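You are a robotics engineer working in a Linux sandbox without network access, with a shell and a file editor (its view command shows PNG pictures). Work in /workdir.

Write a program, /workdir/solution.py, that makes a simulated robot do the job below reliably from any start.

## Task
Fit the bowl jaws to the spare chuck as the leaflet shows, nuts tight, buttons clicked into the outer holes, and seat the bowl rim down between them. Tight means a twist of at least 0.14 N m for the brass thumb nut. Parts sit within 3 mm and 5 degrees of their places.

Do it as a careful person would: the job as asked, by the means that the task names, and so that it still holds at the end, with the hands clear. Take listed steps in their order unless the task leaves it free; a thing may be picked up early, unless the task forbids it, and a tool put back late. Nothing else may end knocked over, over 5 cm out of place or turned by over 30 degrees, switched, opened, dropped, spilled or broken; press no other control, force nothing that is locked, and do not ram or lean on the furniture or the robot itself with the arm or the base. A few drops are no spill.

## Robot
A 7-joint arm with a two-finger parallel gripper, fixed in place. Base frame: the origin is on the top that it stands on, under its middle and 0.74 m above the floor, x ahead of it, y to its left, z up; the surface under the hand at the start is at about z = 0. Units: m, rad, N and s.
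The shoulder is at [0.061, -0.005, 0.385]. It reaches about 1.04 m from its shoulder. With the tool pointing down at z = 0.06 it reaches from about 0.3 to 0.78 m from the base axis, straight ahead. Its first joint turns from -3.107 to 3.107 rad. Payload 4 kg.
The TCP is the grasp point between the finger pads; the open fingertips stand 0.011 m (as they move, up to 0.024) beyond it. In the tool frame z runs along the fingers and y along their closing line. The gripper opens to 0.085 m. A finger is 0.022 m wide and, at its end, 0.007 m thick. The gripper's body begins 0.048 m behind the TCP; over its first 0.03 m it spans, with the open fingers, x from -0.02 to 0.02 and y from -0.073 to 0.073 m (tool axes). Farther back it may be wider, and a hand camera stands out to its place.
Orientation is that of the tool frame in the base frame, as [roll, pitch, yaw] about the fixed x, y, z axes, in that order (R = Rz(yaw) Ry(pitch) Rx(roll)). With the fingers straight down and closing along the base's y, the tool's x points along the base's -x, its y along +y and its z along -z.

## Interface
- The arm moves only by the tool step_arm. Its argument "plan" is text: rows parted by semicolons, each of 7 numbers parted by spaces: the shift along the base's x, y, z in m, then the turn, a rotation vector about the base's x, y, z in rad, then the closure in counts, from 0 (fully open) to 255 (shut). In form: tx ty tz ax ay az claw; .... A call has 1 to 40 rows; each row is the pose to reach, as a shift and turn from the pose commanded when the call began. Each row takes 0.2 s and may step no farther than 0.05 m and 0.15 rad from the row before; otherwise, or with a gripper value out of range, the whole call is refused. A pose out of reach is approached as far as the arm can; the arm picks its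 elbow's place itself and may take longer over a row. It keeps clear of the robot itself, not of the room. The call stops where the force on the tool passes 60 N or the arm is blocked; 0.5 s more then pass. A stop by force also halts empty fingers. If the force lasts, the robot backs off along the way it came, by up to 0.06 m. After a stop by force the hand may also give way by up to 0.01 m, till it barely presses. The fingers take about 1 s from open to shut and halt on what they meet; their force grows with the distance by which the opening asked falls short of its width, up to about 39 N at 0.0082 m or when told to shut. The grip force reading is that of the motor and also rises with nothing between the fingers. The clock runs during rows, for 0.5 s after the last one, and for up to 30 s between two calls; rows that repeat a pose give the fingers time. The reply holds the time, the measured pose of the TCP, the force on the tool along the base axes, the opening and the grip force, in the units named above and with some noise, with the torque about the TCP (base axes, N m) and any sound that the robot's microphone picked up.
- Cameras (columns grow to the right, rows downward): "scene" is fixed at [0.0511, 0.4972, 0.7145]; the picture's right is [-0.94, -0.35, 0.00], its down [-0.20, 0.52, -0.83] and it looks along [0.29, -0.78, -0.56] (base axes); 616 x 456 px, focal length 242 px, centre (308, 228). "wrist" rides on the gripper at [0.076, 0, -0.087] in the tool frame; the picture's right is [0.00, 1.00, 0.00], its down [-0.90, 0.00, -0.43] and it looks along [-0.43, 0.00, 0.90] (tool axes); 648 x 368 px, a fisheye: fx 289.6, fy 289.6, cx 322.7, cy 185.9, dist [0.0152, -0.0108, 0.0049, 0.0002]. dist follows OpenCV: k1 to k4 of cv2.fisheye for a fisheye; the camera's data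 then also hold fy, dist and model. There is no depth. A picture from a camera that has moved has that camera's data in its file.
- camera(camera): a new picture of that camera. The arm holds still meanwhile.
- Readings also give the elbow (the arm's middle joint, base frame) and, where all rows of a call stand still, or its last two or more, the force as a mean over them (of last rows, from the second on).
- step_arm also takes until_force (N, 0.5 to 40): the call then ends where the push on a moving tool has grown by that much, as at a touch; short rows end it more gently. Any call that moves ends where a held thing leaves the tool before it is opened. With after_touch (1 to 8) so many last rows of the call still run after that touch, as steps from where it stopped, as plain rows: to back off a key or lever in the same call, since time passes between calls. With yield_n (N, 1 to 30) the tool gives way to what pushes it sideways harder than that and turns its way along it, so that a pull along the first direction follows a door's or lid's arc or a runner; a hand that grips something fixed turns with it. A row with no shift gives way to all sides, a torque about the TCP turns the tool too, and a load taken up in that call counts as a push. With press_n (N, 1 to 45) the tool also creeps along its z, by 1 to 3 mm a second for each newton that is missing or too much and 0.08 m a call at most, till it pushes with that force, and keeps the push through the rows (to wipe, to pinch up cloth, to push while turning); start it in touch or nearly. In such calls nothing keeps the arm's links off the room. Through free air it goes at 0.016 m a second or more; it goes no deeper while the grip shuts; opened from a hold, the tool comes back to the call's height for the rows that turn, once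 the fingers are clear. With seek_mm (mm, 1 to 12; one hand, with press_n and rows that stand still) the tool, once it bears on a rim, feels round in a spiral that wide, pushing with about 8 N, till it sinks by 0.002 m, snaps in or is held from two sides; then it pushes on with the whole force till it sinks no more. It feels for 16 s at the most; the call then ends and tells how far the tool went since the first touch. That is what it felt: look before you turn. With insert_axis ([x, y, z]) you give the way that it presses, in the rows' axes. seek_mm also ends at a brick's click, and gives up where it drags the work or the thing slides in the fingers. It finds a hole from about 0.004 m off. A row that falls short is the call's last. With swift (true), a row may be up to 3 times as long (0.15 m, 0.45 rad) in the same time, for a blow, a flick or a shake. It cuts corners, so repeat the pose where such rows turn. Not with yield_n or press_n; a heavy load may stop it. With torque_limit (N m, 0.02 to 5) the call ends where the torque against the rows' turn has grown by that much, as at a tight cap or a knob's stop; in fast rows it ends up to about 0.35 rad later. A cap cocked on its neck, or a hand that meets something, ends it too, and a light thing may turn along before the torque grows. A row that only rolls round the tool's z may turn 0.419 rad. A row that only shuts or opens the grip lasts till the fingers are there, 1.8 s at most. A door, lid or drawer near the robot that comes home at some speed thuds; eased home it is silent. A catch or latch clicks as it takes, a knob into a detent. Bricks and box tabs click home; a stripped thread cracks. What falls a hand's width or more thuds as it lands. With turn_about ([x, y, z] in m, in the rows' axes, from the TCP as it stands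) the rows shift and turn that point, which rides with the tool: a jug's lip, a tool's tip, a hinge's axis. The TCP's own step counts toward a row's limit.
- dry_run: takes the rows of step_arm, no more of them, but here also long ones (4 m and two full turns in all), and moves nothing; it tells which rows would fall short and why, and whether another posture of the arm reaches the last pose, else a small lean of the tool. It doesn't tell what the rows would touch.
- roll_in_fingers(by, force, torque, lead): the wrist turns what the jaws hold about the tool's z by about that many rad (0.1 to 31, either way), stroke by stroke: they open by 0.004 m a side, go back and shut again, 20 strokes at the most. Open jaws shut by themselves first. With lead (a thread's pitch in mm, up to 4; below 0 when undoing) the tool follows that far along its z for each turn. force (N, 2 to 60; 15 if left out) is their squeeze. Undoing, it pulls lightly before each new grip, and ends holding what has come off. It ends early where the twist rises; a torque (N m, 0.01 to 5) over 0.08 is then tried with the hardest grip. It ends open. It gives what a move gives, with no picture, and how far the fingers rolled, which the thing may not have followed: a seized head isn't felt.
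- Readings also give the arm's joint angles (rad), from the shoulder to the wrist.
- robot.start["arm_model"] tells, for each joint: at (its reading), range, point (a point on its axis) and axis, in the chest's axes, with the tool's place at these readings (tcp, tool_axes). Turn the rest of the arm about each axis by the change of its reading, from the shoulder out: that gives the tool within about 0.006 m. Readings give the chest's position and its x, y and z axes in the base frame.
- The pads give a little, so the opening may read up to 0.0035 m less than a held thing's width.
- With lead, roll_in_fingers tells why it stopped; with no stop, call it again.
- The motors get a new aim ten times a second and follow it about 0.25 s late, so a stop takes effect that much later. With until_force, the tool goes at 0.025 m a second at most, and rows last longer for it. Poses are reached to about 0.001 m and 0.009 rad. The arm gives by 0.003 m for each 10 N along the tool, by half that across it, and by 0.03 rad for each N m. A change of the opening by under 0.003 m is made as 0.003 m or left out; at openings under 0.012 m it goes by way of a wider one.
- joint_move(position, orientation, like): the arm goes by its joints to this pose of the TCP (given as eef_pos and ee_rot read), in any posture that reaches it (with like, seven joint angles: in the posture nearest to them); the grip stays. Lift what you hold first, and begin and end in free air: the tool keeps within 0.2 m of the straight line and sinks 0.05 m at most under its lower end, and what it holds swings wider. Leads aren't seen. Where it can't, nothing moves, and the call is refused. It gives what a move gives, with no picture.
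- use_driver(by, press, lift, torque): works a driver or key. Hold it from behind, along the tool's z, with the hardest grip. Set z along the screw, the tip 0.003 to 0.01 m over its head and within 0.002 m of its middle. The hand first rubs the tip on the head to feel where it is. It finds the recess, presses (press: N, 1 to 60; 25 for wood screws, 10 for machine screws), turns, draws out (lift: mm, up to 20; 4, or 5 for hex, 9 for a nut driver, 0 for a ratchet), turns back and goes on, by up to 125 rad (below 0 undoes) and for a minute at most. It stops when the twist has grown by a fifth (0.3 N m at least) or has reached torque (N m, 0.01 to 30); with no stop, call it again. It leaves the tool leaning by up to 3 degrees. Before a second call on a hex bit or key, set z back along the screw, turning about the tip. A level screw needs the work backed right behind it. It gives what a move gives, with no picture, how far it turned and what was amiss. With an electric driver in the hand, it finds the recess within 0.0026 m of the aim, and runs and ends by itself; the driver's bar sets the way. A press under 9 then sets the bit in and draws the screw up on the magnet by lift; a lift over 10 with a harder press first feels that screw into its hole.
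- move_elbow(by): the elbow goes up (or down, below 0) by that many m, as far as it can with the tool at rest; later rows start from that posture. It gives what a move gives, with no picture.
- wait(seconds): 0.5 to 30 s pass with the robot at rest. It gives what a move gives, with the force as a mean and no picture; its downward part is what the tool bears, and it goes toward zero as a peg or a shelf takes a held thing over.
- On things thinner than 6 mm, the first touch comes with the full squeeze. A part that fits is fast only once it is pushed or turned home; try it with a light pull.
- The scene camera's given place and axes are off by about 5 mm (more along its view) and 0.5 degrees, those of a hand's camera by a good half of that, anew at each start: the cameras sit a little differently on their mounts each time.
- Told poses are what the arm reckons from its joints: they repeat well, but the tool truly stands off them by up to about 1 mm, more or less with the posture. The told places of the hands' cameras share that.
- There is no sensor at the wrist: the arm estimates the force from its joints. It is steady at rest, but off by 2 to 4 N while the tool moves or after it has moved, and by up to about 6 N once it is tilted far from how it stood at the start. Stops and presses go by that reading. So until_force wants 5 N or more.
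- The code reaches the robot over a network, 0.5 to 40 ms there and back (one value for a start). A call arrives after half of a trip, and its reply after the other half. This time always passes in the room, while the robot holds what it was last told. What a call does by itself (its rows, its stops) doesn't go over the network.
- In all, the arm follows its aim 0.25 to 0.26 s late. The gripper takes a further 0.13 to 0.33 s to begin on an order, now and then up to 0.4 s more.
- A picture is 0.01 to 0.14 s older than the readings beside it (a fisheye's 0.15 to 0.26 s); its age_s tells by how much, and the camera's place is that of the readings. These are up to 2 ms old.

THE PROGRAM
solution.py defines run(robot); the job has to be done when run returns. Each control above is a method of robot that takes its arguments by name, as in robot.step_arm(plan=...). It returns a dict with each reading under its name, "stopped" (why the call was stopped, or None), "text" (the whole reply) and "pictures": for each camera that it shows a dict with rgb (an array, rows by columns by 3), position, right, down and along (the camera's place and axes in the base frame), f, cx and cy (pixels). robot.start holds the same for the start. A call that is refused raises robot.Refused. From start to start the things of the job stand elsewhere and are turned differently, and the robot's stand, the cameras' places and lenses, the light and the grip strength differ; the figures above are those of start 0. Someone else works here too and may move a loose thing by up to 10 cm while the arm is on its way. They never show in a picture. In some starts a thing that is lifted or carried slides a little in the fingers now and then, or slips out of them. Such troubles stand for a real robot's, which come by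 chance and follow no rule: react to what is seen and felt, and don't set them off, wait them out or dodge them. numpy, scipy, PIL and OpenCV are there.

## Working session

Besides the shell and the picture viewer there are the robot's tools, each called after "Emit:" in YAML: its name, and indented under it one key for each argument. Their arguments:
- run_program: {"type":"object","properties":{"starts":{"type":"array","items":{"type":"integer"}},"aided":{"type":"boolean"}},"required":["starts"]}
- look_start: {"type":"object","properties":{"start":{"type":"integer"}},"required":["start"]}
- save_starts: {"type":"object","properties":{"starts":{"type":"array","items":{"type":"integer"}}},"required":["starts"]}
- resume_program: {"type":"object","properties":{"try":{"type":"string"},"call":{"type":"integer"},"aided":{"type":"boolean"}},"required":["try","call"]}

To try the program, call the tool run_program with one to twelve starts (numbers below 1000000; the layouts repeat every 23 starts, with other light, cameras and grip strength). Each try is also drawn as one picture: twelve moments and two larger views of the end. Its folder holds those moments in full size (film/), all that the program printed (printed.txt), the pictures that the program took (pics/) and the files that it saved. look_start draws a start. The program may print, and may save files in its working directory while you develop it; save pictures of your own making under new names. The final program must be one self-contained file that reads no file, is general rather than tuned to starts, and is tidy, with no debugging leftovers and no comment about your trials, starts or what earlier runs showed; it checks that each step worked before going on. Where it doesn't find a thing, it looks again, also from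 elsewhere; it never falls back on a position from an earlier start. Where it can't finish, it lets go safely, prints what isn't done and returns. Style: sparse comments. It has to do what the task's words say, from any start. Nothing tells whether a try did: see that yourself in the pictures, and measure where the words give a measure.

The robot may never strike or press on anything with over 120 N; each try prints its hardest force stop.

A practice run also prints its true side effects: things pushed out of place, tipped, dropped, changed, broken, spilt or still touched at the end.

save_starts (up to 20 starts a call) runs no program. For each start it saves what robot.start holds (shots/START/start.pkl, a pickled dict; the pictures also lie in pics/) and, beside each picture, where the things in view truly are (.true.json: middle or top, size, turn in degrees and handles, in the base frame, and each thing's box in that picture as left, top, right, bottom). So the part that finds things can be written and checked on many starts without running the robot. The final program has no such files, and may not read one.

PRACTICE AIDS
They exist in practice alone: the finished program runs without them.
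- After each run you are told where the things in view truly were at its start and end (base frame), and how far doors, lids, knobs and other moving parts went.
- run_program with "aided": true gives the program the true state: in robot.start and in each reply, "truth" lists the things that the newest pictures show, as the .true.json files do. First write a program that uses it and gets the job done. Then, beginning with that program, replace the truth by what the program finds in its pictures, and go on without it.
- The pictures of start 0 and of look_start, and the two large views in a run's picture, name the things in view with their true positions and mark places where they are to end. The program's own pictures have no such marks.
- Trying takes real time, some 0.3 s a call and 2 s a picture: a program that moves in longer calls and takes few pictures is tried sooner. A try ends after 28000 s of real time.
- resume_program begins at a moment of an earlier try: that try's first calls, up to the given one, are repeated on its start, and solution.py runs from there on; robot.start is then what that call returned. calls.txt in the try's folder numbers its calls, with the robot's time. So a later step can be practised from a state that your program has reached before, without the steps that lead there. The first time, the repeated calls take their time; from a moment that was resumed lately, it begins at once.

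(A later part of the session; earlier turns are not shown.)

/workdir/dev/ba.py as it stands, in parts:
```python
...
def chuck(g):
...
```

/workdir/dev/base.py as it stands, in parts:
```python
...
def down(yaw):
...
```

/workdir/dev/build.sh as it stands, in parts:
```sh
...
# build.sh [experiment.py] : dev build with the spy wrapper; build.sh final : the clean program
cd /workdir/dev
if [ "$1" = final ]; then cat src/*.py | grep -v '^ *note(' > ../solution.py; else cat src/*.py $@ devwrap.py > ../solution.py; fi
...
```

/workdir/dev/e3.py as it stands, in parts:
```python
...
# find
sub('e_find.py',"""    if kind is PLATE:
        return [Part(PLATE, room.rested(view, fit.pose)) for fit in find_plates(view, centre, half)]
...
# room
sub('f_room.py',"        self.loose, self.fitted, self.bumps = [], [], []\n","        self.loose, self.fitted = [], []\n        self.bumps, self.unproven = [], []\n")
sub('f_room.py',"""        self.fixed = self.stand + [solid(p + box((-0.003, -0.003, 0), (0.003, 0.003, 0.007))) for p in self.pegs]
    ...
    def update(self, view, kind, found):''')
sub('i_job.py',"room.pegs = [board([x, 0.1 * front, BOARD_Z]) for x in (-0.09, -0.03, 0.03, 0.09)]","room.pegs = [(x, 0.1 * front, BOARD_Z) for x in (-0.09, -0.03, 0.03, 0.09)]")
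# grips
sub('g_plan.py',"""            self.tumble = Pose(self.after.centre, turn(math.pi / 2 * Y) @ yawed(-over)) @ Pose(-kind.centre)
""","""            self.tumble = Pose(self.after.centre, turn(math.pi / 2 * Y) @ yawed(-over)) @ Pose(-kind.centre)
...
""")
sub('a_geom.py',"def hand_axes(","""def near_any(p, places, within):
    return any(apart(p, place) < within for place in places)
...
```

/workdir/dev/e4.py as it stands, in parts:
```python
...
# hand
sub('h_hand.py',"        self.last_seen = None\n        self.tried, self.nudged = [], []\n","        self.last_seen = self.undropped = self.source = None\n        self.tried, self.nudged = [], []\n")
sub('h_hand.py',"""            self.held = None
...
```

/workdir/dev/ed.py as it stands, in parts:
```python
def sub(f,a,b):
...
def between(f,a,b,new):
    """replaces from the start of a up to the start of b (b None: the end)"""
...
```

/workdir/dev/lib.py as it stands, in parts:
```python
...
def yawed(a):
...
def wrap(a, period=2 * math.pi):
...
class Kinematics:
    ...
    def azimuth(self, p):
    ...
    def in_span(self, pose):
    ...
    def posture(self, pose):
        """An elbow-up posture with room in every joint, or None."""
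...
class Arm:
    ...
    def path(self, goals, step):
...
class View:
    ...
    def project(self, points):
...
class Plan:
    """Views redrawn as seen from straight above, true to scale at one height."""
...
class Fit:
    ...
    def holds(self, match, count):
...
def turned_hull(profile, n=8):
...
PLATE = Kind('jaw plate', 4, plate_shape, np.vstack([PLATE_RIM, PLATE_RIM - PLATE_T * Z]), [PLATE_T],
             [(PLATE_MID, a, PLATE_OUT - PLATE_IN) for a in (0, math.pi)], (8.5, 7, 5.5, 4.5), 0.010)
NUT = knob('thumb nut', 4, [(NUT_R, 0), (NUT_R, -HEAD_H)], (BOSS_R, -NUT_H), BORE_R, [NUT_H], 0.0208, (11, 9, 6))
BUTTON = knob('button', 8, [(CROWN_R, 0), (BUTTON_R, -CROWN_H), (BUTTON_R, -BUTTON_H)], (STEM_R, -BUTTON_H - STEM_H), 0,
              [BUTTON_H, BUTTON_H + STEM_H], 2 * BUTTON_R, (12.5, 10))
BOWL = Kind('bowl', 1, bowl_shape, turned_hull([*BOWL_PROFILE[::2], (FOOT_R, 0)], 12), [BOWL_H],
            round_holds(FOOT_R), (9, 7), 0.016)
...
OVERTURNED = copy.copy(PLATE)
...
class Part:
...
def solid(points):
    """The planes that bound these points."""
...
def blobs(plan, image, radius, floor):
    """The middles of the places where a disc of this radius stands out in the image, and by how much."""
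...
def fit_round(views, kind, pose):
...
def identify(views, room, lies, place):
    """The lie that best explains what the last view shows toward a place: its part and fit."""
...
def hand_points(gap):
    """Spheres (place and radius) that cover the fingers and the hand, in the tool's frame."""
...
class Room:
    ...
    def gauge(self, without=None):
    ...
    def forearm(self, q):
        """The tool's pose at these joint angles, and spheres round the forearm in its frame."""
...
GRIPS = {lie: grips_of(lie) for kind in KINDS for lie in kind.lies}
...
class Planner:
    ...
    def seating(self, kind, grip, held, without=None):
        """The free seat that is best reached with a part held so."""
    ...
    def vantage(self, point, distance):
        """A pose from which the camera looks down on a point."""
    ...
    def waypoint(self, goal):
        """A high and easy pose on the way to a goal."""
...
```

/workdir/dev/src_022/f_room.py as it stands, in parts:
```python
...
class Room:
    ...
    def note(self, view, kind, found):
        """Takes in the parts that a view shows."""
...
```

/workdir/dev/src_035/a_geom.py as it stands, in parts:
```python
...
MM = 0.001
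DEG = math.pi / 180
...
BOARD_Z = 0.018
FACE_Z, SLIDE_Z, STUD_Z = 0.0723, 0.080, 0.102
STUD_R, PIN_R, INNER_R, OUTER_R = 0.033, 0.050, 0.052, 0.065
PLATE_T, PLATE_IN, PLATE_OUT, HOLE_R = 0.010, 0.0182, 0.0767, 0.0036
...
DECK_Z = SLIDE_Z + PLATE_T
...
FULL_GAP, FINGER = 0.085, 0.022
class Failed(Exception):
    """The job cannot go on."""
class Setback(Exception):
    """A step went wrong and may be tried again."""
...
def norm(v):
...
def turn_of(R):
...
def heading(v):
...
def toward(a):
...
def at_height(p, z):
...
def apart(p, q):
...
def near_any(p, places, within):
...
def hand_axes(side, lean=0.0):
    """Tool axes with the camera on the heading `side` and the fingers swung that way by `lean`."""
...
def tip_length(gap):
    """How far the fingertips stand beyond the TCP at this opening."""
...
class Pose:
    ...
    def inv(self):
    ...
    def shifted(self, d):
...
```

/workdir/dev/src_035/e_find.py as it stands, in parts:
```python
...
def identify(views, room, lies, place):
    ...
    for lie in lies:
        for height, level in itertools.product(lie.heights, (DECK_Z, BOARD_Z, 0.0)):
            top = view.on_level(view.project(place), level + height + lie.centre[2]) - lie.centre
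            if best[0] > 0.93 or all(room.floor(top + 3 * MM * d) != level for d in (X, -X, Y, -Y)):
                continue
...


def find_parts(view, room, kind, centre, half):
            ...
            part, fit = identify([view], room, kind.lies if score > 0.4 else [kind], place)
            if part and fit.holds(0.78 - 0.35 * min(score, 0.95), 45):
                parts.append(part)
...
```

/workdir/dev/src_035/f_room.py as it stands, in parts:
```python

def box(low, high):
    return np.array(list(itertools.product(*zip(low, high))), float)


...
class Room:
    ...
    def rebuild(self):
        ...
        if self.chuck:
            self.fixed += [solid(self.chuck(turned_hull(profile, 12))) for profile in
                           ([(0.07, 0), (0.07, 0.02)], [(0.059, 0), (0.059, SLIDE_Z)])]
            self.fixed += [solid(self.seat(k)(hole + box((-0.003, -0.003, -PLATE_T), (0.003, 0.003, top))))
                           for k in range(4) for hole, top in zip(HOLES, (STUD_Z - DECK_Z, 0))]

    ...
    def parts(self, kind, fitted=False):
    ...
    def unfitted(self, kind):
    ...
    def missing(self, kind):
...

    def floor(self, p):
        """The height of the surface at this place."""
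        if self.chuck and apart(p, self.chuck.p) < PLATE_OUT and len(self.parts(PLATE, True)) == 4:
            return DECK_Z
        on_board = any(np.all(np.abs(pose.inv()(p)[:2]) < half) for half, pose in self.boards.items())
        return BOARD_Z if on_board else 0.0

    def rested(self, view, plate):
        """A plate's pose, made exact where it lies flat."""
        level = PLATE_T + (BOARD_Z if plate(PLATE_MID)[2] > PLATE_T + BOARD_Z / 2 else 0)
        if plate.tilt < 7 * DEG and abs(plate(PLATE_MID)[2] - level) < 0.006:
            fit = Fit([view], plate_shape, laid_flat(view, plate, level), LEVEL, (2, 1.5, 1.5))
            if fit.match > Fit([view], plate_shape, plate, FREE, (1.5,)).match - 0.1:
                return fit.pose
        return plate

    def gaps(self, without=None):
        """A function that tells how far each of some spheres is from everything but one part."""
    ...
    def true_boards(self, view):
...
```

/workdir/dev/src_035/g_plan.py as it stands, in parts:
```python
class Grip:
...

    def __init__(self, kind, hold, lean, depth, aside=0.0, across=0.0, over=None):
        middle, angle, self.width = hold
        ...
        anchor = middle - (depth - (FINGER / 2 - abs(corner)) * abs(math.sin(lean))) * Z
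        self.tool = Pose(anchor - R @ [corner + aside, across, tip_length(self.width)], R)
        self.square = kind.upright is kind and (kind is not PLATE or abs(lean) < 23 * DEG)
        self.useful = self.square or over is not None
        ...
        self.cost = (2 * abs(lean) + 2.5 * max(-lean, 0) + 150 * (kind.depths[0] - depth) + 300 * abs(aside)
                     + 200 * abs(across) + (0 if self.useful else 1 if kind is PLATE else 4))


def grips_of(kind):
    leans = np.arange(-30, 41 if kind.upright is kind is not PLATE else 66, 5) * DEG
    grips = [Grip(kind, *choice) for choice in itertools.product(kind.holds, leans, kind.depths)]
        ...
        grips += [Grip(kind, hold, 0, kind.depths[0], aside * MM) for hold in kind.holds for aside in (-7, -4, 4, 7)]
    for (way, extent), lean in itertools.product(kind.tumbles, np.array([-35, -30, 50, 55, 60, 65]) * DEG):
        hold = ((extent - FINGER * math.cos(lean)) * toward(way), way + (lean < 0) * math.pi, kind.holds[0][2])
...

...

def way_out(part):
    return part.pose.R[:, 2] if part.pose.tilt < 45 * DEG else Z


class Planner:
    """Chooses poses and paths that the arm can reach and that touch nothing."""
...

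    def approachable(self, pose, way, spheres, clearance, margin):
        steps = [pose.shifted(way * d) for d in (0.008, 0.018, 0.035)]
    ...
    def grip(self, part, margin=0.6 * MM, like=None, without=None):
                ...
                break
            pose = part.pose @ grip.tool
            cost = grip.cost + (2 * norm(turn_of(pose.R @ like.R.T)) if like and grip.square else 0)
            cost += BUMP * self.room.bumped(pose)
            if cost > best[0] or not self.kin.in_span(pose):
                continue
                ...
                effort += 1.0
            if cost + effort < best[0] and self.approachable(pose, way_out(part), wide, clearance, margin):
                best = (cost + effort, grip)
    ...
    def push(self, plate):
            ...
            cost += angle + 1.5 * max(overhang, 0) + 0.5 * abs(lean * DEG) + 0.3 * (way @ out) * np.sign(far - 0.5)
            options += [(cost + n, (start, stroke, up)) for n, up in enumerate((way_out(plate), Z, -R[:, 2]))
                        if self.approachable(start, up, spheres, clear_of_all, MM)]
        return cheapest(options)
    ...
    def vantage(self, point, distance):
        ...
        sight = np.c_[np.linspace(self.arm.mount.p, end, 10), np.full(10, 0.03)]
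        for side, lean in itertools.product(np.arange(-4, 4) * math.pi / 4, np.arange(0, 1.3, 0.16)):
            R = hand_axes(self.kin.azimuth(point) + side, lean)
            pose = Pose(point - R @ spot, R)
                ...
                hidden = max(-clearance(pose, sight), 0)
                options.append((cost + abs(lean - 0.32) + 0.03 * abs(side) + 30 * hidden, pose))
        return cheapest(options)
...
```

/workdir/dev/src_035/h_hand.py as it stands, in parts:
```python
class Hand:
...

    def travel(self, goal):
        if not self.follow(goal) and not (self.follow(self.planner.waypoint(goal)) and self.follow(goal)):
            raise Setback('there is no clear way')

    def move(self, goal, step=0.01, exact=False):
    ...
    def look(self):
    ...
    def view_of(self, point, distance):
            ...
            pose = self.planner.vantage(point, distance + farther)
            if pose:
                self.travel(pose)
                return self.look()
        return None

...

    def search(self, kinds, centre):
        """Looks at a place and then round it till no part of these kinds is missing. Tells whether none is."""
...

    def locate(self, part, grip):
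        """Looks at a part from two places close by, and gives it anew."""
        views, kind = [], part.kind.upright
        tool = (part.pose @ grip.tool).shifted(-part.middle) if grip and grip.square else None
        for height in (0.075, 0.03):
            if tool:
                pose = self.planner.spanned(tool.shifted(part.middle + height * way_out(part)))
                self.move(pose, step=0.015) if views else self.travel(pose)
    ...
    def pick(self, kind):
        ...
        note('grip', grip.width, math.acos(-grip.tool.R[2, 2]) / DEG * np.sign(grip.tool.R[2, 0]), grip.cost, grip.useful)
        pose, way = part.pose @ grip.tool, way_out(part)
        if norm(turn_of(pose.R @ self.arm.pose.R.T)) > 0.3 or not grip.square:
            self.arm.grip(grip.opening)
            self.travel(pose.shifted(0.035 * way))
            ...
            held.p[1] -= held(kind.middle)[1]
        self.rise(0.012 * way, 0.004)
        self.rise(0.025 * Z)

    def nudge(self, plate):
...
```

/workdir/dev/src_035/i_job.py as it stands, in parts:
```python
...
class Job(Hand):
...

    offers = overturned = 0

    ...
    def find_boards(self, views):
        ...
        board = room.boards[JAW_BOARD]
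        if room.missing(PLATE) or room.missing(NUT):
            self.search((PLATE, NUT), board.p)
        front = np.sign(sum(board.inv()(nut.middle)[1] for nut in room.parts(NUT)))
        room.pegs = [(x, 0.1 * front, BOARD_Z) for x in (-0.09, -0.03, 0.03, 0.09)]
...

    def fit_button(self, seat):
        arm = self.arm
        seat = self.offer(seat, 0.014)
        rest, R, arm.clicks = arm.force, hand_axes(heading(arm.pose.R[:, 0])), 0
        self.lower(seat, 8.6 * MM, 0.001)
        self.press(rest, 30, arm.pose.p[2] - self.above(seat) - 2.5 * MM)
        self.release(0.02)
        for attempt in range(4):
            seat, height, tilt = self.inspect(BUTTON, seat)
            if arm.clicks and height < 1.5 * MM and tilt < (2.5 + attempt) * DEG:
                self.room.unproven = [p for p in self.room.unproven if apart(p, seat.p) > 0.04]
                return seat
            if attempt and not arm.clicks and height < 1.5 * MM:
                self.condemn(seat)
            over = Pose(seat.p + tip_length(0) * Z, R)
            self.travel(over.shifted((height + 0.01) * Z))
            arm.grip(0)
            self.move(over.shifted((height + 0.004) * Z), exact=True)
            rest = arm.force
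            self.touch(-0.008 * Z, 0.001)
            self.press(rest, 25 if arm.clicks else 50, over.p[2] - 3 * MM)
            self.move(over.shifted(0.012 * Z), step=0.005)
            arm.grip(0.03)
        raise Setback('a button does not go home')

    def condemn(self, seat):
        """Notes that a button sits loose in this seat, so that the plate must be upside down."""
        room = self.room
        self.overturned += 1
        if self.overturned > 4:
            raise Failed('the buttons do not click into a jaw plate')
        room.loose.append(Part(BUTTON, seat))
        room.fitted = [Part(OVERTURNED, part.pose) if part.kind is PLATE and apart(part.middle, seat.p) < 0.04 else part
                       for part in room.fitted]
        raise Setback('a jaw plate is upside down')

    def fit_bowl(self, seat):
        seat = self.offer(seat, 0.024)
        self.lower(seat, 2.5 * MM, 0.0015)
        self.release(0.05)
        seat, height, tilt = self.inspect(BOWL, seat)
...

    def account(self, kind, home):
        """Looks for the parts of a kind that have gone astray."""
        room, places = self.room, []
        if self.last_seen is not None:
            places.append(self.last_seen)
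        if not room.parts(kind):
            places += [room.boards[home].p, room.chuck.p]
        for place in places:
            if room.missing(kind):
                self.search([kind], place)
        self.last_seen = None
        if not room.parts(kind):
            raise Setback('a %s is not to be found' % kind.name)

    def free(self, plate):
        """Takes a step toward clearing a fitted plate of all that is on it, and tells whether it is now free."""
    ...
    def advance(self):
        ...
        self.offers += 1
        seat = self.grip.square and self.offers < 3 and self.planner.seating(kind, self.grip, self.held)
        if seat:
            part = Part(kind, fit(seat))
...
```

View /tmp/p.png

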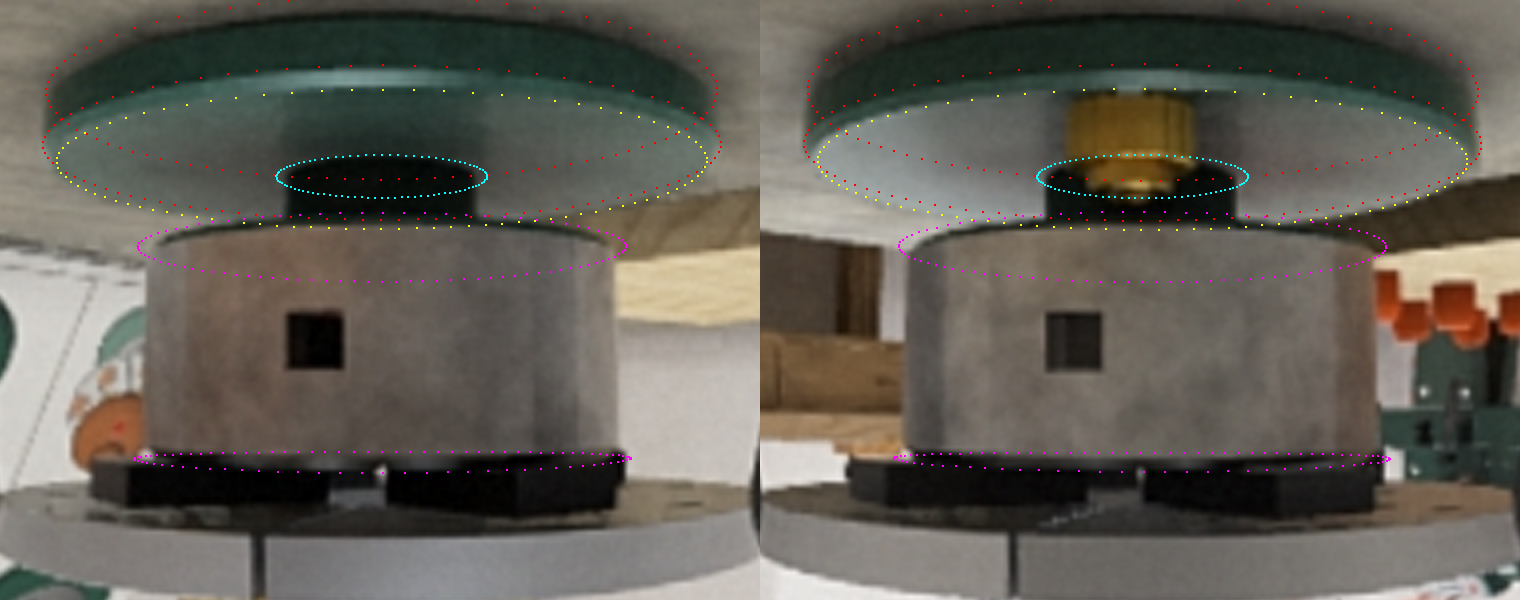

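```bash
cd /workdir/dev; cat ed.py; cat > /tmp/e.py <<'E'
import sys; sys.path.insert(0,'/workdir/dev')
from ed import *
sub('a_geom.py', """FACE_Z, SLIDE_Z, STUD_Z = 0.0723, 0.080, 0.102
""", """BASE_R, BASE_Z, FACE_Z, SLIDE_Z, STUD_Z = 0.070, 0.014, 0.0723, 0.080, 0.102
CHUCK_TIERS = ((BASE_R, 0, BASE_Z), (0.020, BASE_Z, 0.030), (0.048, 0.030, FACE_Z), (0.059, FACE_Z, SLIDE_Z))
""")
sub('f_room.py', """            self.fixed += [solid(self.chuck(turned_hull(profile, 12))) for profile in
                           ([(0.07, 0), (0.07, 0.02)], [(0.059, 0), (0.059, SLIDE_Z)])]
""", """            self.fixed += [solid(self.chuck(turned_hull([(r, low), (r, high)], 12))) for r, low, high in CHUCK_TIERS]
""")
between('f_room.py', "    def floor(self, p):", "    def rested(", '''    def floor(self, p):
        """The height of the lowest surface at this place."""
        if apart(p, self.chuck.p) < BASE_R:
            return BASE_Z
        on_board = any(np.all(np.abs(pose.inv()(p)[:2]) < half) for half, pose in self.boards.items())
        return BOARD_Z if on_board else 0.0

    def bears(self, p, level):
        if level == DECK_Z:
            return apart(p, self.chuck.p) < PLATE_OUT and not self.unfitted(PLATE)
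        return level == self.floor(p)

    def sheltered(self, p):
        """Tells whether a place is under the rim of the fitted plates, or all but under it."""
        return apart(p, self.chuck.p) < PLATE_OUT + 0.015 and p[2] < SHELTER_Z and not self.unfitted(PLATE)

''')
sub('f_room.py', """

def box(low, high):""", """

SHELTER_Z = 0.05


def box(low, high):""")
sub('e_find.py', "(DECK_Z, BOARD_Z, 0.0)):", "(DECK_Z, BOARD_Z, BASE_Z, 0.0)):")
sub('e_find.py', "all(room.floor(top + 3 * MM * d) != level for d in (X, -X, Y, -Y))", "not any(room.bears(top + 3 * MM * d, level) for d in (X, -X, Y, -Y))")
sub('g_plan.py', "kind.upright is kind and (kind is not PLATE or abs(lean) < 23 * DEG)", "kind.upright is kind and abs(lean) < (23 if kind is PLATE else 43) * DEG")
sub('g_plan.py', "np.arange(-30, 41 if kind.upright is kind is not PLATE else 66, 5) * DEG", "np.arange(-30, 41 if kind in (BUTTON, BOWL) else 66, 5) * DEG")
sub('g_plan.py', """def way_out(part):
    return part.pose.R[:, 2] if part.pose.tilt < 45 * DEG else Z


""", "")
sub('g_plan.py', """    def approachable(self,""", '''    def way_out(self, part, tool):
        """The direction from which the fingers come to a part."""
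        if self.room.sheltered(part.middle):
            return -tool.R[:, 2]
        return part.pose.R[:, 2] if part.pose.tilt < 45 * DEG else Z

    def approachable(self,''')
sub('g_plan.py', "self.approachable(pose, way_out(part), wide, clearance, margin)", "self.approachable(pose, self.way_out(part, pose), wide, clearance, margin)")
sub('g_plan.py', """            options += [(cost + n, (start, stroke, up)) for n, up in enumerate((way_out(plate), Z, -R[:, 2]))
""", """            ways = (self.way_out(plate, start), Z, -R[:, 2])
            options += [(cost + n, (start, stroke, up)) for n, up in enumerate(ways)
""")
sub('g_plan.py', """        for side, lean in itertools.product(np.arange(-4, 4) * math.pi / 4, np.arange(0, 1.3, 0.16)):
""", """        least, weight = (-0.8, 150) if self.room.sheltered(point) else (0, 30)
        for side, lean in itertools.product(np.arange(-4, 4) * math.pi / 4, np.arange(least, 1.3, 0.16)):
""")
sub('g_plan.py', "0.03 * abs(side) + 30 * hidden", "0.03 * abs(side) + weight * hidden")

between('h_hand.py', "    def search(self, kinds, centre):", "    def locate(", '''    def search(self, kinds, spots):
        """Looks at one (place, distance) after the other, till no part of these kinds is missing."""
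        for spot, distance in spots:
            if not any(map(self.room.missing, kinds)):
                break
            if self.arm.claw:
                self.arm.grip(FULL_GAP)
            view = self.view_of(spot, distance)
            if view:
                self.room.true_boards(view)
                if apart(spot, self.room.chuck.p) < 0.15 and not self.room.sheltered(spot):
                    self.sight(view)
                self.scan(view, spot, distance * 0.9, kinds)
            note('search', [len(self.room.parts(k)) for k in kinds])

    def circle(self, centre, radius, n, z=SHELTER_Z):
        out = self.arm.kin.azimuth(centre)
        return [(at_height(centre, z) + radius * toward(out + k * 2 * math.pi / n), 0.21) for k in range(n)]

    def about(self, centre):
        return [(at_height(centre, SHELTER_Z), 0.27)] + self.circle(centre, 0.14, 4)

''')
sub('h_hand.py', """        tool = (part.pose @ grip.tool).shifted(-part.middle) if grip and grip.square else None
""", """        tool = (part.pose @ grip.tool).shifted(-part.middle) if self.in_line(part, grip) else None
""")
sub('h_hand.py', "height * way_out(part)))", "height * self.planner.way_out(part, tool)))")
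sub('h_hand.py', """    def locate(self, part, grip):""", '''    def in_line(self, part, grip):
        """Tells whether a part can be watched on the way down to this grip."""
        return grip is not None and grip.square and not self.room.sheltered(part.middle)

    def locate(self, part, grip):''')
sub('h_hand.py', """        pose, way = part.pose @ grip.tool, way_out(part)
        if norm(turn_of(pose.R @ self.arm.pose.R.T)) > 0.3 or not grip.square:
""", """        pose = part.pose @ grip.tool
        way = self.planner.way_out(part, pose)
        if norm(turn_of(pose.R @ self.arm.pose.R.T)) > 0.3 or not self.in_line(part, grip):
""")
sub('h_hand.py', """        self.rise(0.012 * way, 0.004)
        self.rise(0.025 * Z)
""", """        self.rise(0.012 * way, 0.004)
        self.rise(0.04 * way if self.room.sheltered(part.middle) else 0.025 * Z)
""")
sub('i_job.py', """        if room.missing(PLATE) or room.missing(NUT):
            self.search((PLATE, NUT), board.p)
""", """        self.search((PLATE, NUT), self.about(board.p))
""")
between('i_job.py', "    def account(self, kind, home):", "    def free(", '''    def account(self, kind, home):
        """Looks for the parts of a kind that have gone astray; far and wide if none is left."""
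        room = self.room
        if self.last_seen is not None:
            self.search([kind], self.about(self.last_seen))
        self.last_seen = None
        if not room.parts(kind):
            self.search([kind], self.about(room.boards[home].p) + self.about(room.chuck.p))
        if not room.parts(kind):
            self.search([kind], self.circle(room.chuck.p, 0.055, 6, 0.028) + self.circle(room.chuck.p, 0.33, 8))
        if not room.parts(kind):
            raise Setback('a %s is not to be found' % kind.name)

''')
between('i_job.py', "    def fit_button(self, seat):", "    def fit_bowl(", '''    def fit_button(self, seat):
        arm = self.arm
        seat = self.offer(seat, 0.014)
        rest, R, arm.clicks = arm.force, hand_axes(heading(arm.pose.R[:, 0])), 0
        self.lower(seat, 8.6 * MM, 0.001)
        self.press(rest, 38, arm.pose.p[2] - self.above(seat) - 2.5 * MM)
        self.release(0.02)
        for attempt in range(4):
            seat, height, tilt = self.inspect(BUTTON, seat)
            if arm.clicks and height < 1.5 * MM and tilt < (2.5 + attempt) * DEG:
                self.room.unproven = [p for p in self.room.unproven if apart(p, seat.p) > 0.04]
                return seat
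            over = Pose(seat.p + tip_length(0) * Z, R)
            self.travel(over.shifted((height + 0.012) * Z))
            arm.grip(0)
            self.move(over.shifted((height + 0.006) * Z), exact=True)
            rest = arm.force
            self.touch(-0.01 * Z, 0.001)
            self.press(rest, 25 if arm.clicks else 50, over.p[2] - 3 * MM)
            proud = arm.pose.p[2] - over.p[2]
            self.move(over.shifted(0.014 * Z), step=0.005)
            arm.grip(0.03)
            if not arm.clicks:
                self.reject(seat, proud)
        raise Setback('a button does not go home')

    def reject(self, seat, proud):
        """Marks a button that has not clicked to be taken out. If it sits loose, the plate is upside down."""
        room = self.room
        note('reject', proud * 1000)
        room.loose.append(Part(BUTTON, seat.shifted(max(proud, 0) * Z)))
        plate = min(room.parts(PLATE, True), key=lambda part: apart(part.middle, seat.p))
        if proud > 1.5 * MM or near_any(plate.middle, [button.middle for button in room.parts(BUTTON, True)], 0.04):
            raise Setback('a button has not clicked in')
        self.overturned += 1
        if self.overturned > 4:
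            raise Failed('the buttons do not click into a jaw plate')
        room.fitted[room.fitted.index(plate)] = Part(OVERTURNED, plate.pose)
        raise Setback('a jaw plate is upside down')

''')
E
python3 /tmp/e.py; ./build.sh; grep -n "way_out\|\.floor(\|search(" src/*.py
```

```text
def sub(f,a,b):
    s=open('/workdir/dev/src/'+f).read(); assert s.count(a)==1,(f,a[:60],s.count(a)); open('/workdir/dev/src/'+f,'w').write(s.replace(a,b))
def between(f,a,b,new):
    """replaces from the start of a up to the start of b (b None: the end)"""
    s=open('/workdir/dev/src/'+f).read(); assert s.count(a)==1,(f,a,s.count(a)); i=s.index(a); j=len(s) if b is None else s.index(b,i+1)
    open('/workdir/dev/src/'+f,'w').write(s[:i]+new+s[j:])
src/c_view.py:130:    def search(self, image, regions, half, angles, grain, floor, most, share=0.75):
src/e_find.py:20:    for guess in plan.search(-plan.shade, regions, 0.06, np.arange(0, 90, 7.5) * DEG, 0.3, 0.6, 5):
src/e_find.py:35:    guesses = plan.search(wood, regions, 0.21, np.arange(0, 180, 4) * DEG, 0.1, 0.3, 6, 0.4)
src/e_find.py:59:    guesses = plan.search(plan.shade - 1.5 * plan.yellow, regions, 0.25, angles, 0.3, 0.4, 4, 0.4)
src/f_room.py:81:        return level == self.floor(p)
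src/g_plan.py:79:    def way_out(self, part, tool):
src/g_plan.py:107:            if cost + effort < best[0] and self.approachable(pose, self.way_out(part, pose), wide, clearance, margin):
src/g_plan.py:133:            ways = (self.way_out(plate, start), Z, -R[:, 2])
src/g_plan.py:149:                levels = {room.floor(plate.middle + stroke + 0.015 * d) for d in (X, -X, Y, -Y)}
src/h_hand.py:100:    def search(self, kinds, spots):
src/h_hand.py:132:                pose = self.planner.spanned(tool.shifted(part.middle + height * self.planner.way_out(part, tool)))
src/h_hand.py:178:        way = self.planner.way_out(part, pose)
src/i_job.py:60:        self.search((PLATE, NUT), self.about(board.p))
src/i_job.py:248:            self.search([kind], self.about(self.last_seen))
src/i_job.py:251:            self.search([kind], self.about(room.boards[home].p) + self.about(room.chuck.p))
src/i_job.py:253:            self.search([kind], self.circle(room.chuck.p, 0.055, 6, 0.028) + self.circle(room.chuck.p, 0.33, 8))
```

```bash
cd /workdir/dev; cat > /tmp/e.py <<'E'
import sys; sys.path.insert(0,'/workdir/dev')
from ed import *
sub('h_hand.py', """    def travel(self, goal):
        if not self.follow(goal) and not (self.follow(self.planner.waypoint(goal)) and self.follow(goal)):
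            raise Setback('there is no clear way')
""", """    def reach(self, goal):
        return self.follow(goal) or (self.follow(self.planner.waypoint(goal)) and self.follow(goal))

    def travel(self, goal):
        if not self.reach(goal):
            raise Setback('there is no clear way')
""")
sub('h_hand.py', """            if pose:
                self.travel(pose)
                return self.look()
""", """            if pose and self.reach(pose):
                return self.look()
""")
sub('i_job.py', """        if not room.parts(kind):
            raise Setback('a %s is not to be found' % kind.name)
""", """        if not room.parts(kind):
            self.fruitless += 1
            raise (Setback if self.fruitless < 3 else Failed)('a %s is not to be found' % kind.name)
""")
sub('i_job.py', "offers = overturned = 0", "offers = overturned = fruitless = 0")
E
python3 /tmp/e.py; ./build.sh; tail -5 tools.py; cat > t31.py <<'E'
from tools import *
import time
for n in (4,23,28,31):
    v,j=at('040_start632',n)
    j.room.loose=[p for p in j.room.loose if p.kind.upright is not L.NUT]
    found=j.scan(v,j.room.chuck.p,0.19,[L.NUT])
    print(n,[(L.NUT.lies.index(p.kind),p.middle.round(4)) for p in found])
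part=found[0]
t=time.time(); cost,g=j.planner.grip(part); print(cost,g and (np.degrees(np.arccos(-g.tool.R[2,2])),g.useful,g.square,g.cost),time.time()-t)
for spot,d in j.circle(j.room.chuck.p,0.055,6,0.028)+[(part.middle,0.23),(part.middle,0.176)]:
    for far in (0,0.04,0.09):
        p=j.planner.vantage(spot,d+far)
        if p: break
    e=(p@j.arm.mount).p-spot
    print(far,(spot-j.room.chuck.p).round(3),'look %.0f'%np.degrees(np.arccos(e[2]/np.linalg.norm(e))),'off radial %.0f'%np.degrees(L.wrap(L.heading(e)-L.heading(spot-j.room.chuck.p))),'tool z %.3f'%p.p[2])
ok=0
for r in (0.045,0.056,0.066,0.082):
  for lie in L.NUT.lies:
    row=[]
    for a in range(0,360,30):
        mid=j.room.chuck.p+r*L.toward(a*L.DEG); mid[2]=j.room.floor(mid)+lie.height
        p=L.Part(lie,L.Pose(mid,L.yawed(a*1.7)))
        c,g=j.planner.grip(p)
        row.append('  -' if g is None else '%3.0f'%(np.degrees(np.arccos(-g.tool.R[2,2]))*np.sign(g.tool.R[2,0]+1e-9))+('' if g.useful else "'"))
    print(r,L.NUT.lies.index(lie),' '.join(row))
E
python3 t31.py
```

```text
L.note=lambda *a: print(*[x.round(3) if isinstance(x,np.ndarray) else x for x in a])
def at(run,n):
    import glob
    r=glob.glob('/workdir/runs/%s*'%run)[0]; v=view(r+'/v%04d_wrist.pkl'%n)
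    return v,job_at(v,pickle.load(open(r+'/start.pkl','rb')))
4 [(2, array([ 0.5121, -0.1023,  0.028 ]))]
23 [(0, array([ 0.5061, -0.1054,  0.028 ]))]
28 [(2, array([ 0.5125, -0.1048,  0.028 ]))]
31 []Traceback (most recent call last):
  File "/workdir/dev/t31.py", line 8, in <module>
    part=found[0]
         ~~~~~^^^
IndexError: list index out of range
```

```bash
cd /workdir/dev; cat > t32.py <<'E'
from tools import *
true=np.array([0.5121,-0.1023,0.028]); ims=[]
for n in (4,23,28,31):
    v,j=at('040_start632',n); kind=L.NUT
    j.room.loose=[p for p in j.room.loose if p.kind.upright is not L.NUT]
    plan=L.Plan([v],j.room.chuck.p,0.2,1.2e-3,L.BOARD_Z+kind.height+kind.centre[2])
    sp=L.blobs(plan,np.maximum(plan.yellow-np.abs(plan.red),0),0.95*kind.radius,0.12)
    print(n,[((p-true)[:2].round(3),round(float(s),2)) for p,s in sp if L.apart(p,true)<0.04])
    for p,s in sp:
        if L.apart(p,true)<0.04:
            for lie in kind.lies:
                part,fit=L.identify([v],j.room,[lie],p)
                if part: print('   ',kind.lies.index(lie),(part.middle-true).round(4),round(fit.match,2),fit.count)
    f=L.fit_round([v],kind.lies[2],L.Pose(true)); print('  true',f.match,f.count,f.pose.p-true)
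    im=draw(v,[(kind.lies[2].shape,L.Pose(true))],6); u=(v.project(true)*6).astype(int)
    ims.append(im[u[1]-200:u[1]+160,u[0]-180:u[0]+180])
save(tile(ims,4))
E
python3 t32.py
```

```text
4 [(array([0.014, 0.001]), 0.65)]
    0 [ 0.0064  0.0017 -0.    ] 0.48 92
    1 [0.0134 0.0027 0.0068] 0.49 92
    2 [0. 0. 0.] 0.68 122
  true 0.6721311475409836 122 [0. 0. 0.]
23 [(array([-0.014, -0.009]), 0.96)]
    0 [-0.006  -0.0032  0.    ] 0.53 93
    1 [-0.012  -0.0109  0.0068] 0.5 88
    2 [-0.0034 -0.0017  0.    ] 0.41 123
  true 0.3983739837398374 123 [-0.0033 -0.0017  0.    ]
28 [(array([-0.   , -0.035]), 0.96), (array([0.003, 0.038]), 0.15)]
    2 [ 0.0004 -0.0026  0.    ] 0.57 103
    0 [0.003  0.0582 0.    ] 0.31 88
    1 [ 0.0012  0.1358 -0.0072] 0.32 90
    2 [ 0.0047  0.1455 -0.014 ] 0.38 103
  true 0.5922330097087378 103 [ 0.0004 -0.0024  0.    ]
31 [(array([ 0.013, -0.008]), 0.94)]
    0 [ 0.0079 -0.0047  0.    ] 0.41 93
    1 [ 0.0105 -0.0063  0.0068] 0.46 92
    2 [ 0.001  -0.0008  0.    ] 0.45 123
  true 0.4065040650406504 123 [ 0.0046 -0.0015  0.    ]
```

View /tmp/p.png

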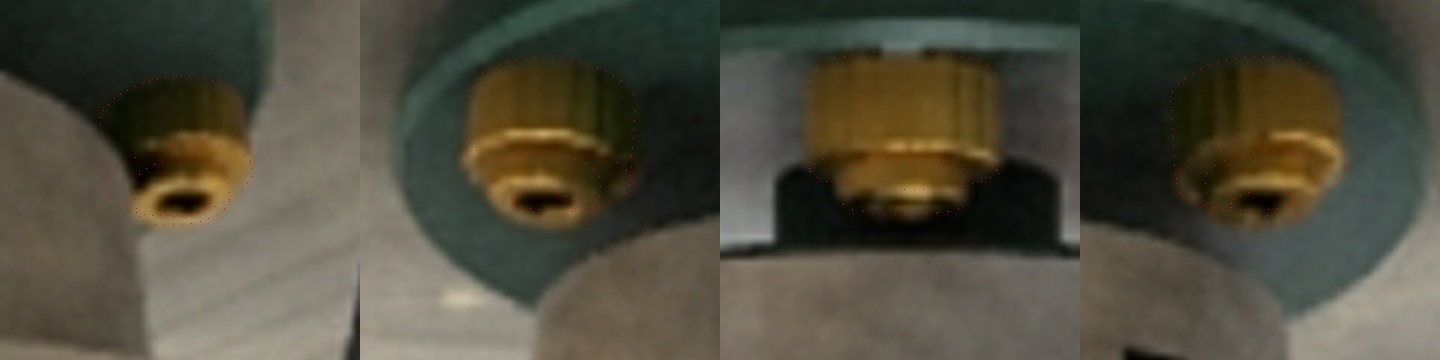

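```bash
cd /workdir/dev; cat > /tmp/e.py <<'E'
import sys; sys.path.insert(0,'/workdir/dev')
from ed import *
sub('e_find.py', "if part and fit.holds(0.78 - 0.35 * min(score, 0.95), 45):", "if part and fit.holds(0.78 - (0.47 if room.sheltered(part.middle) else 0.35) * min(score, 0.95), 45):")
sub('i_job.py', """        seat = self.grip.square and self.offers < 3 and self.planner.seating(kind, self.grip, self.held)
""", """        ready = self.grip.square and not room.sheltered(self.source) and self.offers < 3
        seat = ready and self.planner.seating(kind, self.grip, self.held)
""")
E
python3 /tmp/e.py; ./build.sh; sed -i 's/for n in (4,23,28,31)/for n in (23,28,31,4)/' t31.py; python3 t31.py
```

```text
23 [(0, array([ 0.5061, -0.1054,  0.028 ]))]
28 [(2, array([ 0.5125, -0.1048,  0.028 ]))]
31 [(2, array([ 0.5131, -0.1031,  0.028 ]))]
4 [(2, array([ 0.5121, -0.1023,  0.028 ]))]
inf None 0.4561276435852051
0 [ 0.055 -0.006  0.028] look 55 off radial 45 tool z 0.121
0 [0.032 0.045 0.028] look 65 off radial 36 tool z 0.110
0 [-0.022  0.05   0.028] look 65 off radial -23 tool z 0.110
0 [-0.055  0.006  0.028] look 65 off radial -45 tool z 0.110
0 [-0.032 -0.045  0.028] look 65 off radial 24 tool z 0.110
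0 [ 0.022 -0.05   0.028] look 65 off radial -35 tool z 0.110
0 [ 0.002 -0.056  0.028] look 65 off radial -14 tool z 0.119
0 [ 0.002 -0.056  0.028] look 36 off radial -15 tool z 0.058
0.045 0   -   -   -   -   -   -   -   -   -   -   -   -
0.045 1   -   -   -   -   -   -   -   -   -   -   -   -
0.045 2   -   -   -   -   -   -   -   -   -   -   -   -
0.056 0   -   -   -   -   -   -   -   -   -   -   -   -
0.056 1   -   -   -   -   -   -   -   -   -   -   -   -
0.056 2   -   -   -   -   -   -   -   -   -   -   -   -
0.066 0   -   -  45'  45'  45'  55'   -   -  45'  50'  45'   -
0.066 1   -   -  65'   -   -   -   -   -  45'   -   -   -
0.066 2   -  40'  50  50  50  50   -   -  50  50  50 -35
0.082 0 -25  25  25  25  25  25   -  25  25  25  25  20
0.082 1   -   -   -   -   -   -   -   -  45'   -   -   -
0.082 2   - -35  50  50  50   -   -   - -35  50  50 -30
```

```bash
cd /workdir/dev; cat > /tmp/e.py <<'E'
import sys; sys.path.insert(0,'/workdir/dev')
from ed import *
sub('f_room.py', "turned_hull([(r, low), (r, high)], 12)", "turned_hull([(r, low), (r, high)], 24)")
sub('g_plan.py', "np.arange(-30, 41 if kind in (BUTTON, BOWL) else 66, 5) * DEG", "np.arange(-30, 41 if kind.upright is kind is not PLATE else 66, 5) * DEG")
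sub('g_plan.py', """    for (way, extent), lean in""", """    if kind.upright is NUT:
        # Flat grips from any side, to fetch a nut from under the chuck.
        holds = [(-back * MM * toward(a), a, width) for _, a, width in NUT.holds for back in (0, 2, 4)]
        grips += [Grip(kind, hold, lean * DEG, kind.height - 1.5 * MM, extra=1 + 200 * norm(hold[0]))
                  for hold in holds for lean in (45, 55, 65, 70)]
    for (way, extent), lean in""")
sub('g_plan.py', "across=0.0, over=None):", "across=0.0, over=None, extra=0.0):")
sub('g_plan.py', "+ 200 * abs(across) + (0 if", "+ 200 * abs(across) + extra + (0 if")
E
python3 /tmp/e.py; ./build.sh; sed -i 's/for r in (0.045,0.056,0.066,0.082)/for r in (0.052,0.056,0.06,0.066,0.081)/' t31.py; python3 t31.py | tail -20
```

```text
0 [-0.055  0.006  0.028] look 65 off radial -45 tool z 0.110
0 [-0.032 -0.045  0.028] look 65 off radial 24 tool z 0.110
0 [ 0.022 -0.05   0.028] look 65 off radial -35 tool z 0.110
0 [ 0.002 -0.056  0.028] look 65 off radial -14 tool z 0.119
0 [ 0.002 -0.056  0.028] look 36 off radial -15 tool z 0.058
0.052 0   -   -   -   -   -   -   -   -   -   -   -   -
0.052 1   -   -   -   -   -   -   -   -   -   -   -   -
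0.052 2   -   -   -   -   -   -   -   -   -   -   -   -
0.056 0   -   -  70'  70'   -   -   -   -   -   -   -   -
0.056 1   -   -  70'  70'   -   -   -   -   -   -   -   -
0.056 2   -   -  70'  70'   -   -   -   -   -   -   -   -
0.06 0   -   -  65'  65'  55'  55'   -   -   -   -   -   -
0.06 1   -   -  65'  65'  55'  55'   -   -   -   -   -   -
0.06 2   -   -  65'  65'  55'  55'   -   -   -   -   -   -
0.066 0   -  45'  45'  45'  40  45'   -   -  45'  55'  45'   -
0.066 1   -  45'  60'  45'  45'  45'   -   -  45'  55'  45'   -
0.066 2   -  40'  50  50  50  50   -  40'  50  50  50 -35
0.081 0  25  25  25  25  25  25   -  25  25  25  25  25
0.081 1   -   -  65'  45'  45'   -   -   -  45'  55'  45'   -
0.081 2   - -35  50  50  50   -   -   -  50  50  50   -
```

```bash
cd /workdir/dev; cat > t33.py <<'E'
from tools import *
v,j=at('040_start632',4); r=j.room
r.loose=[p for p in r.loose if p.kind.upright is not L.NUT]
solids=r.fixed+[p.solid for p in r.loose+r.fitted]
names=['table','plinth','column']+['board']*2+['peg']*4+['leaflet','foot','ped','body','slides']+['stud']*8+[p.kind.name for p in r.loose+r.fitted]
print(len(names),len(solids))
lie=L.NUT.lies[2]
for a in (272,0,180,210,330,30):
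    mid=r.chuck.p+0.056*L.toward(a*L.DEG); mid[2]=0.028
    part=L.Part(lie,L.Pose(mid)); res=[]
    for g in L.GRIPS[lie]:
        pose=part.pose@g.tool
        sp=np.vstack([L.hand_points(g.opening),L.hand_points(g.width)])
        P=pose(sp[:,:3]); d=np.array([((P@s[:,:3].T+s[:,3]).max(1)-sp[:,3]) for s in solids])
        k=np.unravel_index(d.argmin(),d.shape)
        res.append((d.min(),names[k[0]],sp[k[1]].round(3),round(np.degrees(np.arccos(-g.tool.R[2,2]))),round(np.degrees(L.wrap(L.heading(-pose.R[:,2])-a*L.DEG))),pose))
    res.sort(key=lambda x:-x[0])
    print(a)
    for x in res[:4]:
        q=j.arm.kin.posture(x[5])
        print('  %.1f'%(x[0]*1000),*x[1:5],j.arm.kin.in_span(x[5]),q is not None, q is not None and round(r.gauge()(*r.forearm(q)),3))
print(j.arm.kin.low,j.arm.kin.high)
E
python3 t33.py
```

```text
38 38
272
  1.5 foot [-0.011 -0.01   0.024  0.   ] 70 -17 True True -0.033
  0.2 body [ 0.011 -0.014  0.024  0.   ] 65 -17 True True -0.012
  -0.1 body [ 0.011 -0.014  0.024  0.   ] 70 -17 True True -0.032
  -0.2 body [ 0.011 -0.01   0.024  0.   ] 55 -2 True True 0.079
0
  1.5 foot [-0.011 -0.01   0.024  0.   ] 70 15 False False False
  0.7 body [0.011 0.017 0.024 0.   ] 65 15 False False False
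  0.5 body [0.011 0.017 0.024 0.   ] 70 15 False False False
  0.4 body [ 0.011 -0.01   0.024  0.   ] 55 0 False False False
180
  0.4 body [ 0.011 -0.01   0.024  0.   ] 55 0 False False False
  0.1 body [-0.011  0.01   0.018  0.   ] 35 0 False False False
  -0.8 body [-0.011 -0.016  0.024  0.   ] 35 0 False False False
  -1.1 body [ 0.011 -0.01   0.024  0.   ] 45 0 False False False
210
  0.1 body [-0.011  0.01   0.018  0.   ] 35 0 True True 0.055
  -0.8 body [-0.011 -0.016  0.024  0.   ] 35 0 True True 0.056
  -1.1 body [ 0.011 -0.01   0.024  0.   ] 45 0 True True -0.001
  -1.5 jaw plate [-0.013  0.038 -0.036  0.008] 30 0 True True 0.082
330
  0.4 body [ 0.011 -0.01   0.024  0.   ] 55 0 False False False
  0.1 body [-0.011  0.01   0.018  0.   ] 35 0 True True 0.145
  -0.3 board [-0.04   0.    -0.1    0.024] 65 0 False False False
  -0.3 board [-0.04   0.    -0.1    0.024] 65 -15 False False False
30
  1.5 foot [-0.011 -0.01   0.024  0.   ] 70 0 False False False
  1.5 foot [-0.011 -0.01   0.024  0.   ] 70 0 False False False
  1.5 foot [-0.011 -0.01   0.024  0.   ] 70 15 False False False
  1.5 foot [-0.011 -0.01   0.024  0.   ] 70 -15 False False False
[-3.0543 -2.1991 -3.0543  0.0349 -3.0543 -2.042  -3.0543] [3.0543 2.1991 3.0543 2.5307 3.0543 2.042  3.0543]
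```

```bash
cd /workdir/dev; cat > /tmp/e.py <<'E'
import sys; sys.path.insert(0,'/workdir/dev')
from ed import *
between('g_plan.py', "    if kind.upright is NUT:\n", "    for (way, extent), lean in", """    if kind.upright is NUT:
        # These reach for a nut under the chuck, from any side and with the fingers' ends only.
        for lean, back in itertools.product(np.array([-35, 35, 45, 55, 65]) * DEG, np.arange(1, 12, 2) * MM):
            if back * abs(math.tan(lean)) < 8 * MM:
                grips += [Grip(kind, hold, lean, kind.height - 1.5 * MM, back=back) for hold in NUT.holds]
""")
sub('g_plan.py', "over=None, extra=0.0):", "over=None, back=0.0):")
sub('g_plan.py', "+ 200 * abs(across) + extra + (0 if", "+ 200 * (abs(across) + back) + (0 if")
sub('g_plan.py', """        self.tool = Pose(anchor - R @""", """        anchor = anchor - math.copysign(back, lean) * toward(angle)
        self.tool = Pose(anchor - R @""")
sub('g_plan.py', "kind.upright is kind and abs(lean) < (23 if kind is PLATE else 43) * DEG", "kind.upright is kind and not back and (kind is not PLATE or abs(lean) < 23 * DEG)")
E
python3 /tmp/e.py; ./build.sh; time python3 t31.py | sed -n '5p;14,$p'
```

```text
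inf None 0.7296946048736572
0.052 0   -   -   -   -   -   -   -   -   -   -   -   -
0.052 1   -   -   -   -   -   -   -   -   -   -   -   -
0.052 2   -   -   -   -   -   -   -   -   -   -   -   -
0.056 0   -   -  65'  65'  55'   -   -   -   -   -   -   -
0.056 1   -   -  65'  65'  55'   -   -   -   -   -   -   -
0.056 2   -   -  65'  65'  55'   -   -   -   -   -   -   -
0.06 0   -  45'  65'  65'  55'  55'   -   -  45'   -  45'   -
0.06 1   -  45'  65'  65'  55'  55'   -   -  45'   -  45'   -
0.06 2   -  45'  65'  65'  55'  55'   -   -  45'   -  45'   -
0.066 0  35'  45'  45'  45'  40  45'   -  35'  45'  45'  45'  35'
0.066 1  35'  45'  45'  45'  45'  45'   -  35'  45'  45'  45'  35'
0.066 2  35'  40'  50  50  50  50   -  40'  50  50  50 -35
0.081 0  25  25  25  25  25  25   -  25  25  25  25  25
0.081 1   -  35'  55'  45'  45'  35'   -  35'  45'  55'  45'   -
0.081 2   - -35  50  50  50  35'   -  35'  50  50  50   -
real	1m25.077s
user	1m25.151s
sys	0m0.056s
```

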